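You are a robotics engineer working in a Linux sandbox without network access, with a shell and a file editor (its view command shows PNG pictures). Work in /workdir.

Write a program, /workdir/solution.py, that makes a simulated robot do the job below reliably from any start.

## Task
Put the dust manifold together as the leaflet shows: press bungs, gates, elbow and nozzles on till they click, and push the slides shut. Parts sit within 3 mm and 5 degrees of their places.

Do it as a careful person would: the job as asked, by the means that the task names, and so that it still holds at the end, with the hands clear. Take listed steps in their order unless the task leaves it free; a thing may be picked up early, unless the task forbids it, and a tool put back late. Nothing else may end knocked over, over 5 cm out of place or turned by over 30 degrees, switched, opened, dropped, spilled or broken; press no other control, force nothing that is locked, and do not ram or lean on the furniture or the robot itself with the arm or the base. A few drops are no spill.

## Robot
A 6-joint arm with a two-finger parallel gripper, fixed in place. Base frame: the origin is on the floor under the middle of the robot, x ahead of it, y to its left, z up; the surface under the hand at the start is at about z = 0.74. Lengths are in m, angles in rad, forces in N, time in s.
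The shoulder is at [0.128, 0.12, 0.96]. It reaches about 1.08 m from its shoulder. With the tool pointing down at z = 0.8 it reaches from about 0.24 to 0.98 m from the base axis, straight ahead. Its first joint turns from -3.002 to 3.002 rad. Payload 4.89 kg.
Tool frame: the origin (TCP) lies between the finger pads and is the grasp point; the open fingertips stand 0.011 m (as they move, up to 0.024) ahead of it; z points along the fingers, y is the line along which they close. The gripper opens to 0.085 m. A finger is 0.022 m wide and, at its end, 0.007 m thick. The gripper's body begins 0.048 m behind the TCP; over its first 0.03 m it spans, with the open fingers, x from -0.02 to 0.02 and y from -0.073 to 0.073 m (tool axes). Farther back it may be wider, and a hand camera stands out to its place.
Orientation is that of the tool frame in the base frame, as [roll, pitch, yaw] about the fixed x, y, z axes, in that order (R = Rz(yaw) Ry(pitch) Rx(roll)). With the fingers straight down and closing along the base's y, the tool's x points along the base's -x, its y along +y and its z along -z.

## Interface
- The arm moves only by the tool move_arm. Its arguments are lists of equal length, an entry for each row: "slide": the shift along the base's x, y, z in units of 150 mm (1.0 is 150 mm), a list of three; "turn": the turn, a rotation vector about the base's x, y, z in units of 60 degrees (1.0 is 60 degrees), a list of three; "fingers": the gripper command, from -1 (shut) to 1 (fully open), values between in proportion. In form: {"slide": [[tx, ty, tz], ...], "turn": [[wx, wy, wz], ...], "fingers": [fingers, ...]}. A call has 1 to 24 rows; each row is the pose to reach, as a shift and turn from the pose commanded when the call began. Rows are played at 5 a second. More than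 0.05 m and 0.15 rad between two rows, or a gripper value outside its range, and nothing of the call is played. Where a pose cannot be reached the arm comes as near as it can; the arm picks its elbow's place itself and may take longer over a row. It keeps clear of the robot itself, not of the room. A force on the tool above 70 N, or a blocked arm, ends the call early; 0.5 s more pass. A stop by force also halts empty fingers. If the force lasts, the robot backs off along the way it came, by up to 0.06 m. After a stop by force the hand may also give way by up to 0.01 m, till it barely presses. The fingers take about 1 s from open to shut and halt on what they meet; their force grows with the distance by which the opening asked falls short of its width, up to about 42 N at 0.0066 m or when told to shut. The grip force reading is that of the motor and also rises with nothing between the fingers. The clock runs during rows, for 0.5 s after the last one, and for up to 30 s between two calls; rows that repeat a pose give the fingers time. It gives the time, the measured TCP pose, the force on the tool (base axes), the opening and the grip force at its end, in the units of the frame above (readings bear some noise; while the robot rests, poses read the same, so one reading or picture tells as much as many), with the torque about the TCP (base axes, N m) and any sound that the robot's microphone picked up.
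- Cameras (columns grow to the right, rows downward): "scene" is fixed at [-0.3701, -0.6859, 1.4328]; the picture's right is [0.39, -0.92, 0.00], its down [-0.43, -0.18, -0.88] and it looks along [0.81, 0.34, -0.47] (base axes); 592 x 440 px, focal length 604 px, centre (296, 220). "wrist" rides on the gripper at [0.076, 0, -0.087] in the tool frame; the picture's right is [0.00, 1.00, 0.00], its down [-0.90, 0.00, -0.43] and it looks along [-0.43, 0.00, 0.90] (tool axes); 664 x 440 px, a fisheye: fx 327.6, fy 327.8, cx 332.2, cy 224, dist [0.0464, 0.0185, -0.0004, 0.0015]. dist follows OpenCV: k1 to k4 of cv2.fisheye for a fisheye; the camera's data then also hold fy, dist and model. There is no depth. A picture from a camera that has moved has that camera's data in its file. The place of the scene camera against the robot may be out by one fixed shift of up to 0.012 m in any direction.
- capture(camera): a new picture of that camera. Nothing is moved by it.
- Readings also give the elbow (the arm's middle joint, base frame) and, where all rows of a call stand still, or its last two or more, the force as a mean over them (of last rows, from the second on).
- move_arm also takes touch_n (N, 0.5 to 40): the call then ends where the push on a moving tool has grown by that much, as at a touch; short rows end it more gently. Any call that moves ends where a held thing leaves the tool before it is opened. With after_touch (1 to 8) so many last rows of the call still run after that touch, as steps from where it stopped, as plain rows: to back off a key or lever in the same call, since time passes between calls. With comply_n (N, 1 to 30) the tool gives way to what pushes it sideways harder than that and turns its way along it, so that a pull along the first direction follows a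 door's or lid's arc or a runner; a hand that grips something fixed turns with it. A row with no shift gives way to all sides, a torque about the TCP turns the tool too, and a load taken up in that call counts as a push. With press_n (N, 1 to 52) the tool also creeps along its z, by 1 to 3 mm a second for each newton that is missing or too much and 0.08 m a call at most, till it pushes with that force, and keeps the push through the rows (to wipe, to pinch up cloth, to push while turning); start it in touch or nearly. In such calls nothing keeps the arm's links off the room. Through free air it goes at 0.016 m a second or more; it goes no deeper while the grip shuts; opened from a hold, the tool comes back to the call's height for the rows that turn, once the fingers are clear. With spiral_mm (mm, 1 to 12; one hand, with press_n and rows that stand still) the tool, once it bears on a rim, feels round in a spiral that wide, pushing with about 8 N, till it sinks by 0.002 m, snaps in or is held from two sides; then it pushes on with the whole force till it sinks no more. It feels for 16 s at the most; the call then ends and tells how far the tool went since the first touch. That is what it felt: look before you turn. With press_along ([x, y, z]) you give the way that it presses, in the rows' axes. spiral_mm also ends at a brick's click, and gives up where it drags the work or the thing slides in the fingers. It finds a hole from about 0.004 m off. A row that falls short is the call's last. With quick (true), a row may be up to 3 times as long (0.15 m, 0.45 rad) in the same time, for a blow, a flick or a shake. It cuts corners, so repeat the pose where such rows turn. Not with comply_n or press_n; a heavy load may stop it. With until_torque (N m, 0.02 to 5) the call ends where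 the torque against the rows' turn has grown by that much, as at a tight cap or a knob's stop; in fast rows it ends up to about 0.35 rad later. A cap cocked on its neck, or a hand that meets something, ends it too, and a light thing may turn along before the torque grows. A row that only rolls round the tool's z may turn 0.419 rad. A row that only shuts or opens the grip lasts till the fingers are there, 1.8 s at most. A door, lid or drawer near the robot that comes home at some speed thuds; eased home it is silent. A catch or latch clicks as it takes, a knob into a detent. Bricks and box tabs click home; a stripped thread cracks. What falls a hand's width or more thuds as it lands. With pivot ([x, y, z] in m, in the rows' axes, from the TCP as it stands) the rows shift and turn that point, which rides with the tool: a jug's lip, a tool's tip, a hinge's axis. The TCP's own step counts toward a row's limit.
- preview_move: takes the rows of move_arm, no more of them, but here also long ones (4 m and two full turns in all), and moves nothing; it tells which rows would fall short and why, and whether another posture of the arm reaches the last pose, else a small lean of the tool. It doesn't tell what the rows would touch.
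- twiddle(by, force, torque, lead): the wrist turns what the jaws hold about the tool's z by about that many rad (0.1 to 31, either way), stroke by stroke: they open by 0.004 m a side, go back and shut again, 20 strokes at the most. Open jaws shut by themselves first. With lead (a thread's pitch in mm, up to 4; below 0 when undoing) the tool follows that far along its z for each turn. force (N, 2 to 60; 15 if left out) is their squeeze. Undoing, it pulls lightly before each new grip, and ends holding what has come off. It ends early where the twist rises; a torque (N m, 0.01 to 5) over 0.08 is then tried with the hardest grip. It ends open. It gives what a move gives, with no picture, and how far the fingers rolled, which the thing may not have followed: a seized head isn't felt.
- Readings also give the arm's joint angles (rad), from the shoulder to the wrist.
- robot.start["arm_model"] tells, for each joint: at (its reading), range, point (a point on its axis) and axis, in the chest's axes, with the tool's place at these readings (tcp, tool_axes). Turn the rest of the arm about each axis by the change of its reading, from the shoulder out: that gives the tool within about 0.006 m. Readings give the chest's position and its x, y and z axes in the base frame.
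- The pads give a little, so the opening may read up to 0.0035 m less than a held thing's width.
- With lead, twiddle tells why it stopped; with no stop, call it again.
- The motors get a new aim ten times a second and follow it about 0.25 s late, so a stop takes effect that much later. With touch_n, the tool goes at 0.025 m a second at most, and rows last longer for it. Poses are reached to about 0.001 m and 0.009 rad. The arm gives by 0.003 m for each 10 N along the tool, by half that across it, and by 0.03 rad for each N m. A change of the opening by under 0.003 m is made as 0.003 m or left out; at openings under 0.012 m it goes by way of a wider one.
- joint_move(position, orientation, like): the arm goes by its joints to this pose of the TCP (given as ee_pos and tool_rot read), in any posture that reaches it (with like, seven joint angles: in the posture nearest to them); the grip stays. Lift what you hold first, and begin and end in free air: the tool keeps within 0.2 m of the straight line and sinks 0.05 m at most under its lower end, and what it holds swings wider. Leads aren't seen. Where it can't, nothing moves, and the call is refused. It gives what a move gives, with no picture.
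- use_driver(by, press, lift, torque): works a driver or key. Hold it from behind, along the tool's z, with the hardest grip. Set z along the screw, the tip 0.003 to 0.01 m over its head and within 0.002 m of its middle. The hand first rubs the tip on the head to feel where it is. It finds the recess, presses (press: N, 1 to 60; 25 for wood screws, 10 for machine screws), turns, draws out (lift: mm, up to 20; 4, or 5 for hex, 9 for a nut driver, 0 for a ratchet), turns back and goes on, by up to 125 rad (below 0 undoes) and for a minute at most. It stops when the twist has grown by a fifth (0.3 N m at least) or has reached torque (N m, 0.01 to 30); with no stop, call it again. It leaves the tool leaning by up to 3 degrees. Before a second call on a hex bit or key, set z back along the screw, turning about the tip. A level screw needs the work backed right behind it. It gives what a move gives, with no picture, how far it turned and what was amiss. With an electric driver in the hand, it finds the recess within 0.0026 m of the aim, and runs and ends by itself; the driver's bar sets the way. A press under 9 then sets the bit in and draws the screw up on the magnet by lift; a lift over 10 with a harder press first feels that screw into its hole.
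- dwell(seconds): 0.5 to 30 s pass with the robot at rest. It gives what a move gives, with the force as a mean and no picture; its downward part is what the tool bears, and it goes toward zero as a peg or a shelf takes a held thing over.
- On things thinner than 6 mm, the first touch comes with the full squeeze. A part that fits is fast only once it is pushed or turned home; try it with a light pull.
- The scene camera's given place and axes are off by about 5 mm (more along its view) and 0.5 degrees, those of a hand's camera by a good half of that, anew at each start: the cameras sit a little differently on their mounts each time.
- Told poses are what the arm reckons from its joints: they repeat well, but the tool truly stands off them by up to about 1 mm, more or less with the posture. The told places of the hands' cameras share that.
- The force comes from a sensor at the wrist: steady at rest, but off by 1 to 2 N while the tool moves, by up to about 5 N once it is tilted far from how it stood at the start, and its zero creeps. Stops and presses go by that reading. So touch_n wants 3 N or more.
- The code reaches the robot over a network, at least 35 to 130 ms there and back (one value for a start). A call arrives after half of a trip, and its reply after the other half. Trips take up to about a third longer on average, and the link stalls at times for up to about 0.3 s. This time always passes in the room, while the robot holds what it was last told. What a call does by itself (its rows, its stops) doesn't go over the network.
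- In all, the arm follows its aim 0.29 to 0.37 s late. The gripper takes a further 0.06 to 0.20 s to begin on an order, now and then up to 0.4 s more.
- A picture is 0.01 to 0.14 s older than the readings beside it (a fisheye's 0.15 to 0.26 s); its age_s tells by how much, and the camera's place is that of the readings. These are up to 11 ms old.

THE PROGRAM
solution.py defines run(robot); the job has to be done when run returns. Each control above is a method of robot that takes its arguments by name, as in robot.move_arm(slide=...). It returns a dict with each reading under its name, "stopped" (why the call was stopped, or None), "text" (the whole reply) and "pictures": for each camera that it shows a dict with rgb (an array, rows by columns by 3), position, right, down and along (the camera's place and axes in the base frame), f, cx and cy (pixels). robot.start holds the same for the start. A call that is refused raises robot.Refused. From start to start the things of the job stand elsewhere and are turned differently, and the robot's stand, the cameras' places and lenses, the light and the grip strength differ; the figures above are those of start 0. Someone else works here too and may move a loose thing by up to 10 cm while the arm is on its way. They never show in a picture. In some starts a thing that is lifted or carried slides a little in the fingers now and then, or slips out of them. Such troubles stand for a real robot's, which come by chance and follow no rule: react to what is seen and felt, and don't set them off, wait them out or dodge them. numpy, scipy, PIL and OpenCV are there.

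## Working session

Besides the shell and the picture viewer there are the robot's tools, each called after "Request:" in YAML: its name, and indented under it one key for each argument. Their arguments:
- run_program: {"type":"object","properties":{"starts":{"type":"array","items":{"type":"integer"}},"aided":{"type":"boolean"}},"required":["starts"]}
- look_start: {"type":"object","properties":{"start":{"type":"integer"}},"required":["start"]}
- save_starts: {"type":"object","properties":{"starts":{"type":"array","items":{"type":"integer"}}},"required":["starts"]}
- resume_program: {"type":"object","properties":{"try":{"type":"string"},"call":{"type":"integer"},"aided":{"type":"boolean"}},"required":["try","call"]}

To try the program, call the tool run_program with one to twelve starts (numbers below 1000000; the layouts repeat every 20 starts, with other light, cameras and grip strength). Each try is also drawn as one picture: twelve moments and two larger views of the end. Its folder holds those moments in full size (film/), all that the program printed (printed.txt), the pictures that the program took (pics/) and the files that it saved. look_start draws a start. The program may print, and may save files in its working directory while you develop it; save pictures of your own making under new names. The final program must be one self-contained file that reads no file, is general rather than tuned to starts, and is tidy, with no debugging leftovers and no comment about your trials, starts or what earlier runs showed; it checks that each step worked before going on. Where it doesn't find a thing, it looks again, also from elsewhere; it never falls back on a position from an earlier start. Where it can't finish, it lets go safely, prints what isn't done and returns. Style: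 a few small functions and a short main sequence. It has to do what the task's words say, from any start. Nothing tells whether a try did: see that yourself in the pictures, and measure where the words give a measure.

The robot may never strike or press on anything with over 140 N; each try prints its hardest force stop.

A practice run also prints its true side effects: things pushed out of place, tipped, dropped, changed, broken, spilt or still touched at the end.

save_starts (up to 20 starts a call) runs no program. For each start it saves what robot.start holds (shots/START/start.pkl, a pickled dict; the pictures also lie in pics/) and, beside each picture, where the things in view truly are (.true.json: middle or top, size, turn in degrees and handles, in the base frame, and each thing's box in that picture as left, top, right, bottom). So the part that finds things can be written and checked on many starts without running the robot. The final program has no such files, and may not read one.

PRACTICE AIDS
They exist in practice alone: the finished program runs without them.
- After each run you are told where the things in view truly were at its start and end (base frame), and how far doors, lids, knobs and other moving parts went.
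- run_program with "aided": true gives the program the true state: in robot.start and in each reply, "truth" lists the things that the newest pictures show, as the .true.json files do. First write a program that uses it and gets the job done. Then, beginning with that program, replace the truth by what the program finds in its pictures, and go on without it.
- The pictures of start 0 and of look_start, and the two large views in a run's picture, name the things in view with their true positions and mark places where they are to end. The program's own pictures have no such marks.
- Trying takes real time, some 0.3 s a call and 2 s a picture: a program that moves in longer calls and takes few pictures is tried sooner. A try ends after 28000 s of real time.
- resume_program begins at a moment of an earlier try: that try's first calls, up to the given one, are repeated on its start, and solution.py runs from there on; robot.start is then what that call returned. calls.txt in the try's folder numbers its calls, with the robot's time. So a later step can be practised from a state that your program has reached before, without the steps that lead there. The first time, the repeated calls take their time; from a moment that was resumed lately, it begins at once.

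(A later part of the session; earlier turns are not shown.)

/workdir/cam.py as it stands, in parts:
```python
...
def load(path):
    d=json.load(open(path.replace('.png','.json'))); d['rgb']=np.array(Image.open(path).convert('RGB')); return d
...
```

View /workdir/v/a.png

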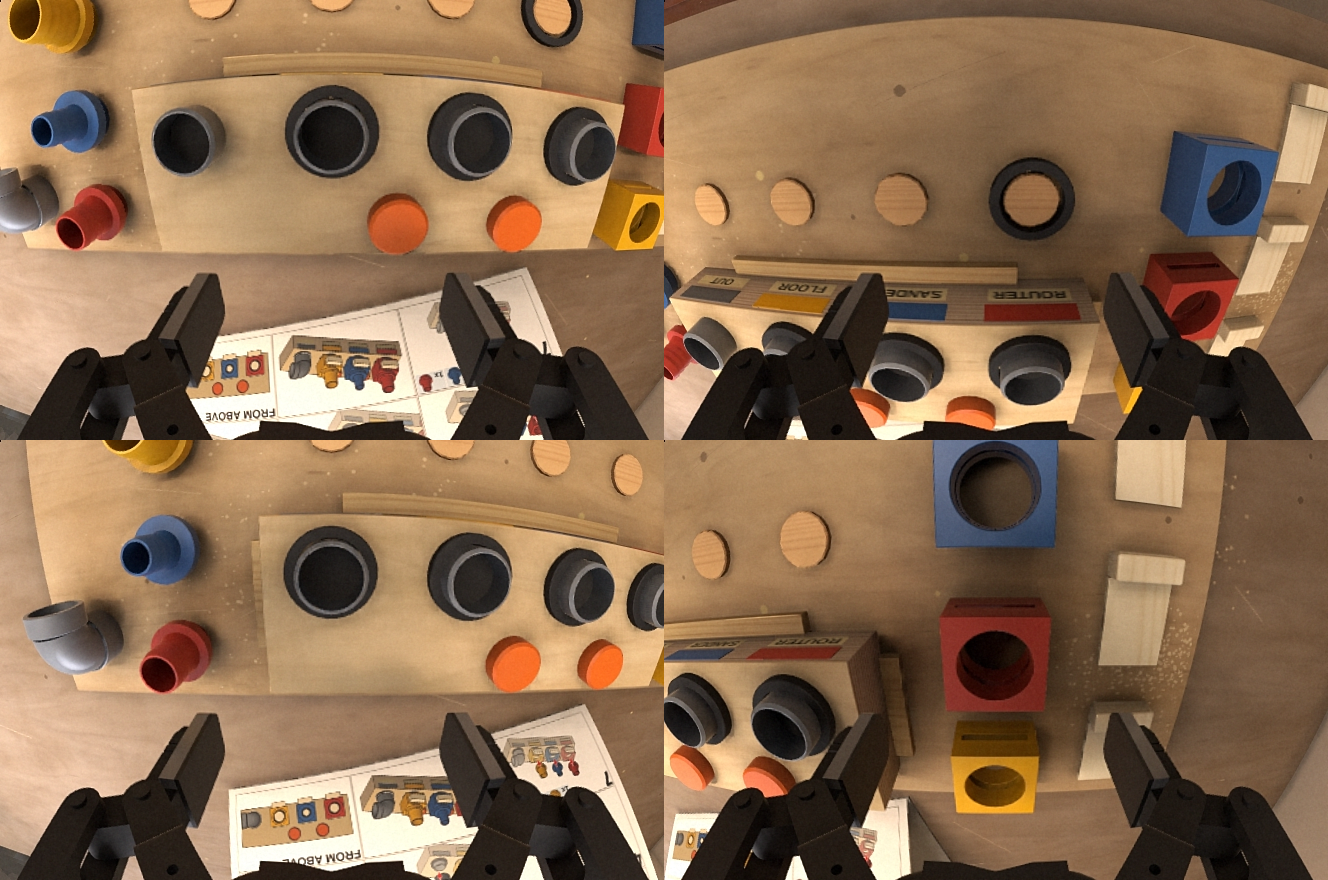

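Request:
run_program:
  starts: [132,133,134,135,136,137,138,139]

```text
start 132: the program ran to its end; ended at 717 s after 420 calls; force stops 0; side effects: none; picture: runs/041_start132/film.png
truly, at the start (base frame, m): sealing ring middle [0.718, -0.088, 0.763], turned -135.0 degrees; sealing ring middle [0.659, -0.147, 0.763], turned -135.0 degrees; sealing ring middle [0.6, -0.206, 0.763], turned -135.0 degrees; sealing ring middle [0.54, -0.266, 0.763], turned -135.0 degrees; gate slide middle [0.975, -0.048, 0.768], turned -135.0 degrees; gate slide middle [0.901, 0.026, 0.768], turned -135.0 degrees; gate slide middle [0.826, 0.1, 0.768], turned -135.0 degrees; red gate middle [0.852, -0.053, 0.779], turned -135.0 degrees; red hose nozzle middle [0.569, -0.463, 0.789], turned -135.0 degrees; blue gate middle [0.788, 0.011, 0.779], turned -135.0 degrees; blue hose nozzle middle [0.513, -0.407, 0.789], turned -135.0 degrees; yellow gate middle [0.916, -0.117, 0.779], turned -135.0 degrees; yellow hose nozzle middle [0.456, -0.35, 0.789], turned -135.0 degrees; pipe elbow middle [0.493, -0.514, 0.797], turned 135.0 degrees; bung middle [0.424, -0.445, 0.772], turned -135.0 degrees; bung middle [0.371, -0.392, 0.772], turned -135.0 degrees
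truly, at the end (base frame, m): sealing ring middle [0.607, -0.334, 0.813], turned -136.0 degrees; sealing ring middle [0.667, -0.275, 0.813], turned -135.0 degrees; sealing ring middle [0.786, -0.156, 0.813], turned -131.0 degrees; gate slide middle [0.663, -0.27, 0.844], turned -135.0 degrees; gate slide middle [0.723, -0.211, 0.844], turned -135.0 degrees; gate slide middle [0.782, -0.152, 0.844], turned -135.0 degrees; red gate middle [0.787, -0.156, 0.838], turned -135.0 degrees; red hose nozzle middle [0.787, -0.156, 0.874], turned -135.0 degrees; blue gate middle [0.727, -0.215, 0.838], turned -135.0 degrees; blue hose nozzle middle [0.727, -0.215, 0.874], turned -135.0 degrees; yellow gate middle [0.668, -0.275, 0.838], turned -135.0 degrees; yellow hose nozzle middle [0.668, -0.275, 0.874], turned -135.0 degrees; pipe elbow middle [0.602, -0.339, 0.855], turned -135.0 degrees; bung middle [0.738, -0.286, 0.811], turned -135.0 degrees; bung middle [0.797, -0.226, 0.811], turned -135.0 degrees; manifold box middle [0.714, -0.262, 0.795], turned -135.0 degrees
slide: it has moved
The manifold is put together.

start 133: the program ran to its end; ended at 715 s after 418 calls; force stops 0; side effects: none; picture: runs/041_start133/film.png
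truly, at the start (base frame, m): sealing ring middle [0.648, -0.088, 0.763], turned -135.0 degrees; sealing ring middle [0.588, -0.147, 0.763], turned -135.0 degrees; sealing ring middle [0.529, -0.207, 0.763], turned -135.0 degrees; sealing ring middle [0.469, -0.266, 0.763], turned -135.0 degrees; gate slide middle [0.904, -0.049, 0.768], turned -135.0 degrees; gate slide middle [0.83, 0.026, 0.768], turned -135.0 degrees; gate slide middle [0.756, 0.1, 0.768], turned -135.0 degrees; red gate middle [0.781, -0.053, 0.779], turned -135.0 degrees; red hose nozzle middle [0.498, -0.463, 0.789], turned -135.0 degrees; blue gate middle [0.718, 0.01, 0.779], turned -135.0 degrees; blue hose nozzle middle [0.442, -0.407, 0.789], turned -135.0 degrees; yellow gate middle [0.845, -0.117, 0.779], turned -135.0 degrees; yellow hose nozzle middle [0.385, -0.35, 0.789], turned -135.0 degrees; pipe elbow middle [0.422, -0.514, 0.797], turned 135.0 degrees; bung middle [0.353, -0.446, 0.772], turned -135.0 degrees; bung middle [0.3, -0.393, 0.772], turned -135.0 degrees
truly, at the end (base frame, m): sealing ring middle [0.538, -0.334, 0.813], turned -140.0 degrees; sealing ring middle [0.597, -0.275, 0.813], turned -134.0 degrees; sealing ring middle [0.716, -0.156, 0.813], turned -129.0 degrees; gate slide middle [0.593, -0.271, 0.844], turned -135.0 degrees; gate slide middle [0.653, -0.211, 0.844], turned -135.0 degrees; gate slide middle [0.712, -0.152, 0.844], turned -135.0 degrees; red gate middle [0.716, -0.156, 0.838], turned -135.0 degrees; red hose nozzle middle [0.716, -0.156, 0.874], turned -135.0 degrees; blue gate middle [0.657, -0.216, 0.838], turned -135.0 degrees; blue hose nozzle middle [0.657, -0.216, 0.874], turned -135.0 degrees; yellow gate middle [0.598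, -0.275, 0.838], turned -135.0 degrees; yellow hose nozzle middle [0.598, -0.275, 0.874], turned -135.0 degrees; pipe elbow middle [0.533, -0.34, 0.855], turned -135.0 degrees; bung middle [0.668, -0.286, 0.811], turned -135.0 degrees; bung middle [0.727, -0.226, 0.811], turned -126.0 degrees; manifold box middle [0.644, -0.262, 0.795], turned -135.0 degrees
bung: it has moved
The manifold is put together.

start 134: the program ran to its end; ended at 805 s after 481 calls; force stops 0; side effects: none; picture: runs/041_start134/film.png
truly, at the start (base frame, m): sealing ring middle [0.824, -0.052, 0.763], turned -135.0 degrees; sealing ring middle [0.765, -0.112, 0.763], turned -135.0 degrees; sealing ring middle [0.706, -0.171, 0.763], turned -135.0 degrees; sealing ring middle [0.646, -0.231, 0.763], turned -135.0 degrees; gate slide middle [1.081, -0.013, 0.768], turned -135.0 degrees; gate slide middle [1.007, 0.061, 0.768], turned -135.0 degrees; gate slide middle [0.932, 0.135, 0.768], turned -135.0 degrees; red gate middle [0.958, -0.018, 0.779], turned -135.0 degrees; red hose nozzle middle [0.675, -0.428, 0.789], turned -135.0 degrees; blue gate middle [0.894, 0.046, 0.779], turned -135.0 degrees; blue hose nozzle middle [0.619, -0.371, 0.789], turned -135.0 degrees; yellow gate middle [1.022, -0.081, 0.779], turned -135.0 degrees; yellow hose nozzle middle [0.562, -0.315, 0.789], turned -135.0 degrees; pipe elbow middle [0.599, -0.479, 0.797], turned 135.0 degrees; bung middle [0.53, -0.41, 0.772], turned -135.0 degrees; bung middle [0.477, -0.357, 0.772], turned -135.0 degrees
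truly, at the end (base frame, m): sealing ring middle [0.714, -0.298, 0.813], turned -136.0 degrees; sealing ring middle [0.775, -0.238, 0.813], turned -143.0 degrees; sealing ring middle [0.893, -0.12, 0.813], turned -141.0 degrees; gate slide middle [0.77, -0.234, 0.844], turned -135.0 degrees; gate slide middle [0.829, -0.175, 0.844], turned -135.0 degrees; gate slide middle [0.889, -0.115, 0.844], turned -135.0 degrees; red gate middle [0.893, -0.12, 0.838], turned -135.0 degrees; red hose nozzle middle [0.893, -0.12, 0.874], turned -135.0 degrees; blue gate middle [0.834, -0.179, 0.838], turned -135.0 degrees; blue hose nozzle middle [0.834, -0.179, 0.874], turned -135.0 degrees; yellow gate middle [0.774, -0.238, 0.838], turned -135.0 degrees; yellow hose nozzle middle [0.774, -0.238, 0.874], turned -135.0 degrees; pipe elbow middle [0.709, -0.303, 0.855], turned -135.0 degrees; bung middle [0.844, -0.249, 0.811], turned -135.0 degrees; bung middle [0.904, -0.19, 0.811], turned -128.0 degrees; manifold box middle [0.821, -0.226, 0.795], turned -135.0 degrees
bung: it has moved
The manifold is put together.

start 135: the program ran to its end; ended at 781 s after 465 calls; force stops 0; side effects: none; picture: runs/041_start135/film.png
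truly, at the start (base frame, m): sealing ring middle [0.86, -0.088, 0.763], turned -135.0 degrees; sealing ring middle [0.8, -0.147, 0.763], turned -135.0 degrees; sealing ring middle [0.741, -0.206, 0.763], turned -135.0 degrees; sealing ring middle [0.682, -0.266, 0.763], turned -135.0 degrees; gate slide middle [1.116, -0.048, 0.768], turned -135.0 degrees; gate slide middle [1.042, 0.026, 0.768], turned -135.0 degrees; gate slide middle [0.968, 0.1, 0.768], turned -135.0 degrees; red gate middle [0.993, -0.053, 0.779], turned -135.0 degrees; red hose nozzle middle [0.711, -0.463, 0.789], turned -135.0 degrees; blue gate middle [0.93, 0.011, 0.779], turned -135.0 degrees; blue hose nozzle middle [0.654, -0.407, 0.789], turned -135.0 degrees; yellow gate middle [1.057, -0.117, 0.779], turned -135.0 degrees; yellow hose nozzle middle [0.598, -0.35, 0.789], turned -135.0 degrees; pipe elbow middle [0.634, -0.514, 0.797], turned 135.0 degrees; bung middle [0.566, -0.445, 0.772], turned -135.0 degrees; bung middle [0.513, -0.392, 0.772], turned -135.0 degrees
truly, at the end (base frame, m): sealing ring middle [0.75, -0.334, 0.813], turned -139.0 degrees; sealing ring middle [0.81, -0.274, 0.813], turned -138.0 degrees; sealing ring middle [0.869, -0.215, 0.813], turned -139.0 degrees; sealing ring middle [0.928, -0.156, 0.813], turned -139.0 degrees; gate slide middle [0.805, -0.27, 0.844], turned -135.0 degrees; gate slide middle [0.864, -0.211, 0.844], turned -135.0 degrees; gate slide middle [0.924, -0.151, 0.844], turned -135.0 degrees; red gate middle [0.929, -0.156, 0.838], turned -135.0 degrees; red hose nozzle middle [0.929, -0.156, 0.874], turned -126.0 degrees; blue gate middle [0.869, -0.215, 0.838], turned -135.0 degrees; blue hose nozzle middle [0.869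, -0.215, 0.874], turned -135.0 degrees; yellow gate middle [0.81, -0.275, 0.838], turned -135.0 degrees; yellow hose nozzle middle [0.81, -0.275, 0.874], turned -136.0 degrees; pipe elbow middle [0.745, -0.339, 0.855], turned -136.0 degrees; bung middle [0.88, -0.285, 0.811], turned -135.0 degrees; bung middle [0.939, -0.226, 0.811], turned -135.0 degrees
The manifold is put together.

start 136: the program ran to its end; ended at 708 s after 415 calls; force stops 0; side effects: none; picture: runs/041_start136/film.png
truly, at the start (base frame, m): sealing ring middle [0.648, -0.088, 0.763], turned -135.0 degrees; sealing ring middle [0.588, -0.147, 0.763], turned -135.0 degrees; sealing ring middle [0.529, -0.206, 0.763], turned -135.0 degrees; sealing ring middle [0.47, -0.266, 0.763], turned -135.0 degrees; gate slide middle [0.904, -0.048, 0.768], turned -135.0 degrees; gate slide middle [0.83, 0.026, 0.768], turned -135.0 degrees; gate slide middle [0.756, 0.1, 0.768], turned -135.0 degrees; red gate middle [0.781, -0.053, 0.779], turned -135.0 degrees; red hose nozzle middle [0.499, -0.463, 0.789], turned -135.0 degrees; blue gate middle [0.718, 0.011, 0.779], turned -135.0 degrees; blue hose nozzle middle [0.442, -0.407, 0.789], turned -135.0 degrees; yellow gate middle [0.845, -0.117, 0.779], turned -135.0 degrees; yellow hose nozzle middle [0.385, -0.35, 0.789], turned -135.0 degrees; pipe elbow middle [0.422, -0.514, 0.797], turned 135.0 degrees; bung middle [0.354, -0.445, 0.772], turned -135.0 degrees; bung middle [0.301, -0.392, 0.772], turned -135.0 degrees
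truly, at the end (base frame, m): sealing ring middle [0.538, -0.335, 0.813], turned -136.0 degrees; sealing ring middle [0.597, -0.275, 0.813], turned -141.0 degrees; sealing ring middle [0.716, -0.156, 0.813], turned -133.0 degrees; gate slide middle [0.593, -0.27, 0.844], turned -135.0 degrees; gate slide middle [0.653, -0.211, 0.844], turned -135.0 degrees; gate slide middle [0.712, -0.152, 0.844], turned -135.0 degrees; red gate middle [0.717, -0.156, 0.838], turned -135.0 degrees; red hose nozzle middle [0.717, -0.156, 0.874], turned -135.0 degrees; blue gate middle [0.657, -0.215, 0.838], turned -135.0 degrees; blue hose nozzle middle [0.657, -0.215, 0.874], turned -135.0 degrees; yellow gate middle [0.598, -0.275, 0.838], turned -135.0 degrees; yellow hose nozzle middle [0.598, -0.275, 0.874], turned -135.0 degrees; pipe elbow middle [0.533, -0.34, 0.855], turned -135.0 degrees; bung middle [0.668, -0.286, 0.811], turned -135.0 degrees; bung middle [0.727, -0.226, 0.811], turned -135.0 degrees; manifold box middle [0.644, -0.262, 0.795], turned -135.0 degrees
The manifold is put together.

start 137: the program ran to its end; ended at 739 s after 427 calls; force stops 0; side effects: none; picture: runs/041_start137/film.png
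truly, at the start (base frame, m): sealing ring middle [0.648, -0.088, 0.763], turned -135.0 degrees; sealing ring middle [0.588, -0.147, 0.763], turned -135.0 degrees; sealing ring middle [0.529, -0.206, 0.763], turned -135.0 degrees; sealing ring middle [0.47, -0.266, 0.763], turned -135.0 degrees; gate slide middle [0.904, -0.048, 0.768], turned -135.0 degrees; gate slide middle [0.83, 0.026, 0.768], turned -135.0 degrees; gate slide middle [0.756, 0.1, 0.768], turned -135.0 degrees; red gate middle [0.781, -0.053, 0.779], turned -135.0 degrees; red hose nozzle middle [0.499, -0.463, 0.789], turned -135.0 degrees; blue gate middle [0.718, 0.011, 0.779], turned -135.0 degrees; blue hose nozzle middle [0.442, -0.407, 0.789], turned -135.0 degrees; yellow gate middle [0.845, -0.117, 0.779], turned -135.0 degrees; yellow hose nozzle middle [0.385, -0.35, 0.789], turned -135.0 degrees; pipe elbow middle [0.422, -0.514, 0.797], turned 135.0 degrees; bung middle [0.354, -0.445, 0.772], turned -135.0 degrees; bung middle [0.301, -0.392, 0.772], turned -135.0 degrees
truly, at the end (base frame, m): sealing ring middle [0.537, -0.335, 0.813], turned -133.0 degrees; sealing ring middle [0.597, -0.275, 0.813], turned -136.0 degrees; sealing ring middle [0.716, -0.156, 0.813], turned -134.0 degrees; gate slide middle [0.593, -0.27, 0.844], turned -135.0 degrees; gate slide middle [0.652, -0.211, 0.844], turned -135.0 degrees; gate slide middle [0.712, -0.152, 0.844], turned -135.0 degrees; red gate middle [0.716, -0.156, 0.838], turned -135.0 degrees; red hose nozzle middle [0.716, -0.156, 0.874], turned -135.0 degrees; blue gate middle [0.657, -0.216, 0.838], turned -135.0 degrees; blue hose nozzle middle [0.657, -0.216, 0.874], turned -135.0 degrees; yellow gate middle [0.597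, -0.275, 0.838], turned -135.0 degrees; yellow hose nozzle middle [0.597, -0.275, 0.874], turned -135.0 degrees; pipe elbow middle [0.532, -0.34, 0.855], turned -135.0 degrees; bung middle [0.667, -0.286, 0.811], turned -135.0 degrees; bung middle [0.727, -0.227, 0.811], turned -135.0 degrees; manifold box middle [0.644, -0.262, 0.795], turned -135.0 degrees
The manifold is put together.

start 138: the program ran to its end; ended at 810 s after 471 calls; force stops 0; side effects: none; picture: runs/041_start138/film.png
truly, at the start (base frame, m): sealing ring middle [0.789, -0.229, 0.763], turned -135.0 degrees; sealing ring middle [0.73, -0.289, 0.763], turned -135.0 degrees; sealing ring middle [0.67, -0.348, 0.763], turned -135.0 degrees; sealing ring middle [0.611, -0.407, 0.763], turned -135.0 degrees; gate slide middle [1.045, -0.19, 0.768], turned -135.0 degrees; gate slide middle [0.971, -0.116, 0.768], turned -135.0 degrees; gate slide middle [0.897, -0.042, 0.768], turned -135.0 degrees; red gate middle [0.923, -0.195, 0.779], turned -135.0 degrees; red hose nozzle middle [0.64, -0.605, 0.789], turned -135.0 degrees; blue gate middle [0.859, -0.131, 0.779], turned -135.0 degrees; blue hose nozzle middle [0.583, -0.548, 0.789], turned -135.0 degrees; yellow gate middle [0.986, -0.258, 0.779], turned -135.0 degrees; yellow hose nozzle middle [0.527, -0.492, 0.789], turned -135.0 degrees; pipe elbow middle [0.564, -0.656, 0.797], turned 135.0 degrees; bung middle [0.495, -0.587, 0.772], turned -135.0 degrees; bung middle [0.442, -0.534, 0.772], turned -135.0 degrees
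truly, at the end (base frame, m): sealing ring middle [0.679, -0.475, 0.813], turned -136.0 degrees; sealing ring middle [0.74, -0.415, 0.813], turned -141.0 degrees; gate slide middle [0.735, -0.411, 0.844], turned -135.0 degrees; gate slide middle [0.794, -0.352, 0.844], turned -135.0 degrees; gate slide middle [0.854, -0.293, 0.844], turned -135.0 degrees; red gate middle [0.858, -0.297, 0.838], turned -135.0 degrees; red hose nozzle middle [0.858, -0.297, 0.874], turned -135.0 degrees; blue gate middle [0.799, -0.357, 0.838], turned -135.0 degrees; blue hose nozzle middle [0.799, -0.357, 0.874], turned -135.0 degrees; yellow gate middle [0.74, -0.416, 0.838], turned -135.0 degrees; yellow hose nozzle middle [0.74, -0.416, 0.874], turned -135.0 degrees; pipe elbow middle [0.675, -0.481, 0.855], turned -136.0 degrees; bung middle [0.81, -0.427, 0.811], turned -135.0 degrees; bung middle [0.869, -0.367, 0.811], turned -135.0 degrees; manifold box middle [0.786, -0.403, 0.795], turned -135.0 degrees; dust manifold kit board middle [0.735, -0.354, 0.754], turned -135.0 degrees
The manifold is put together.

start 139: the program ran to its end; ended at 691 s after 420 calls; force stops 0; side effects: none; picture: runs/041_start139/film.png
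truly, at the start (base frame, m): sealing ring middle [0.683, -0.123, 0.763], turned -135.0 degrees; sealing ring middle [0.624, -0.182, 0.763], turned -135.0 degrees; sealing ring middle [0.564, -0.242, 0.763], turned -135.0 degrees; sealing ring middle [0.505, -0.301, 0.763], turned -135.0 degrees; gate slide middle [0.939, -0.084, 0.768], turned -135.0 degrees; gate slide middle [0.865, -0.01, 0.768], turned -135.0 degrees; gate slide middle [0.791, 0.065, 0.768], turned -135.0 degrees; red gate middle [0.817, -0.088, 0.779], turned -135.0 degrees; red hose nozzle middle [0.534, -0.499, 0.789], turned -135.0 degrees; blue gate middle [0.753, -0.025, 0.779], turned -135.0 degrees; blue hose nozzle middle [0.477, -0.442, 0.789], turned -135.0 degrees; yellow gate middle [0.88, -0.152, 0.779], turned -135.0 degrees; yellow hose nozzle middle [0.421, -0.385, 0.789], turned -135.0 degrees; pipe elbow middle [0.458, -0.55, 0.797], turned 135.0 degrees; bung middle [0.389, -0.481, 0.772], turned -135.0 degrees; bung middle [0.336, -0.428, 0.772], turned -135.0 degrees
truly, at the end (base frame, m): sealing ring middle [0.574, -0.369, 0.813], turned -135.0 degrees; sealing ring middle [0.633, -0.31, 0.813], turned -134.0 degrees; sealing ring middle [0.752, -0.192, 0.813], turned -134.0 degrees; gate slide middle [0.629, -0.305, 0.844], turned -135.0 degrees; gate slide middle [0.688, -0.246, 0.844], turned -135.0 degrees; gate slide middle [0.747, -0.187, 0.844], turned -135.0 degrees; red gate middle [0.752, -0.191, 0.838], turned -135.0 degrees; red hose nozzle middle [0.752, -0.191, 0.874], turned -135.0 degrees; blue gate middle [0.693, -0.251, 0.838], turned -135.0 degrees; blue hose nozzle middle [0.693, -0.251, 0.874], turned -137.0 degrees; yellow gate middle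 [0.633, -0.31, 0.838], turned -135.0 degrees; yellow hose nozzle middle [0.633, -0.31, 0.874], turned -136.0 degrees; pipe elbow middle [0.568, -0.375, 0.855], turned -135.0 degrees; bung middle [0.703, -0.321, 0.811], turned -135.0 degrees; bung middle [0.763, -0.261, 0.811], turned -124.0 degrees; manifold box middle [0.68, -0.297, 0.795], turned -135.0 degrees
elbow: the arm stopped in row 5: the held thing left the tool; the commanded pose is now the measured one
The manifold is put together.
```

```bash
cd /workdir && python3 - <<'E'
import glob,json,numpy as np
from PIL import Image,ImageDraw
last={132:(.607,-.334),133:(.538,-.334),134:(.714,-.298),136:(.538,-.335),137:(.537,-.335),138:(.679,-.475),139:(.574,-.369)}
s=Image.new('RGB',(2*560,4*230))
for i,(n,xy) in enumerate(last.items()):
    c=[]
    for f in sorted(glob.glob(f'runs/041_start{n}/pics/*_wrist.json')):
        p=np.array(json.load(open(f))['position'])
        if abs(p[2]-1.003)<.006 and np.linalg.norm(p[:2]-xy)<.045: c.append(f)
    m=Image.open(c[-1][:-5]+'.png').convert('RGB').crop((104,40,664,270))
    ImageDraw.Draw(m).text((4,4),f'{n} {c[-1][-14:-11]}',fill='white')
    s.paste(m,((i%2)*560,(i//2)*230))
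s.save('v/a.png')
E
cat runs/04[01]_*/printed.txt | cut -c1-70 | sort | uniq -c; md5sum solution.py runs/041_start139/solution.py
```

```text
     20 The manifold is put together.
      1 blue gate: it has moved
      3 bung: it has moved
      1 elbow: the arm stopped in row 5: the held thing left the tool; the com
      1 red nozzle: it has moved
      1 ring: the arm stopped in row 5: the held thing left the tool; the comm
      1 ring: the arm stopped in row 9: the held thing left the tool; the comm
      2 slide: it does not sit as it should
      1 slide: it has moved
      1 slide: the arm stopped in row 3: the held thing left the tool; the com
      1 slide: the arm stopped in row 7: the held thing left the tool; the com
      1 yellow nozzle: the arm stopped in row 6: the held thing left the tool;
ff8bf69cb45845ee06d07753b9c94870  solution.py
ff8bf69cb45845ee06d07753b9c94870  runs/041_start139/solution.py
```

View /workdir/v/a.png

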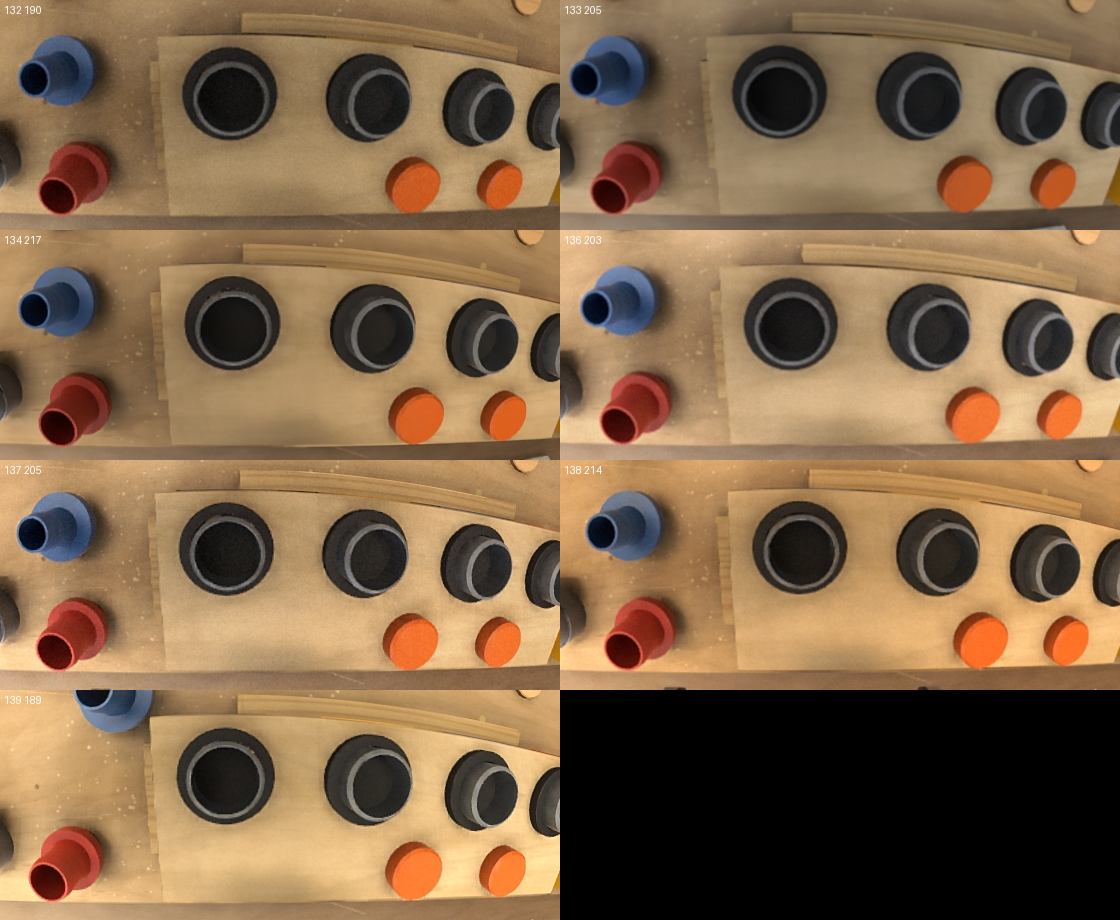

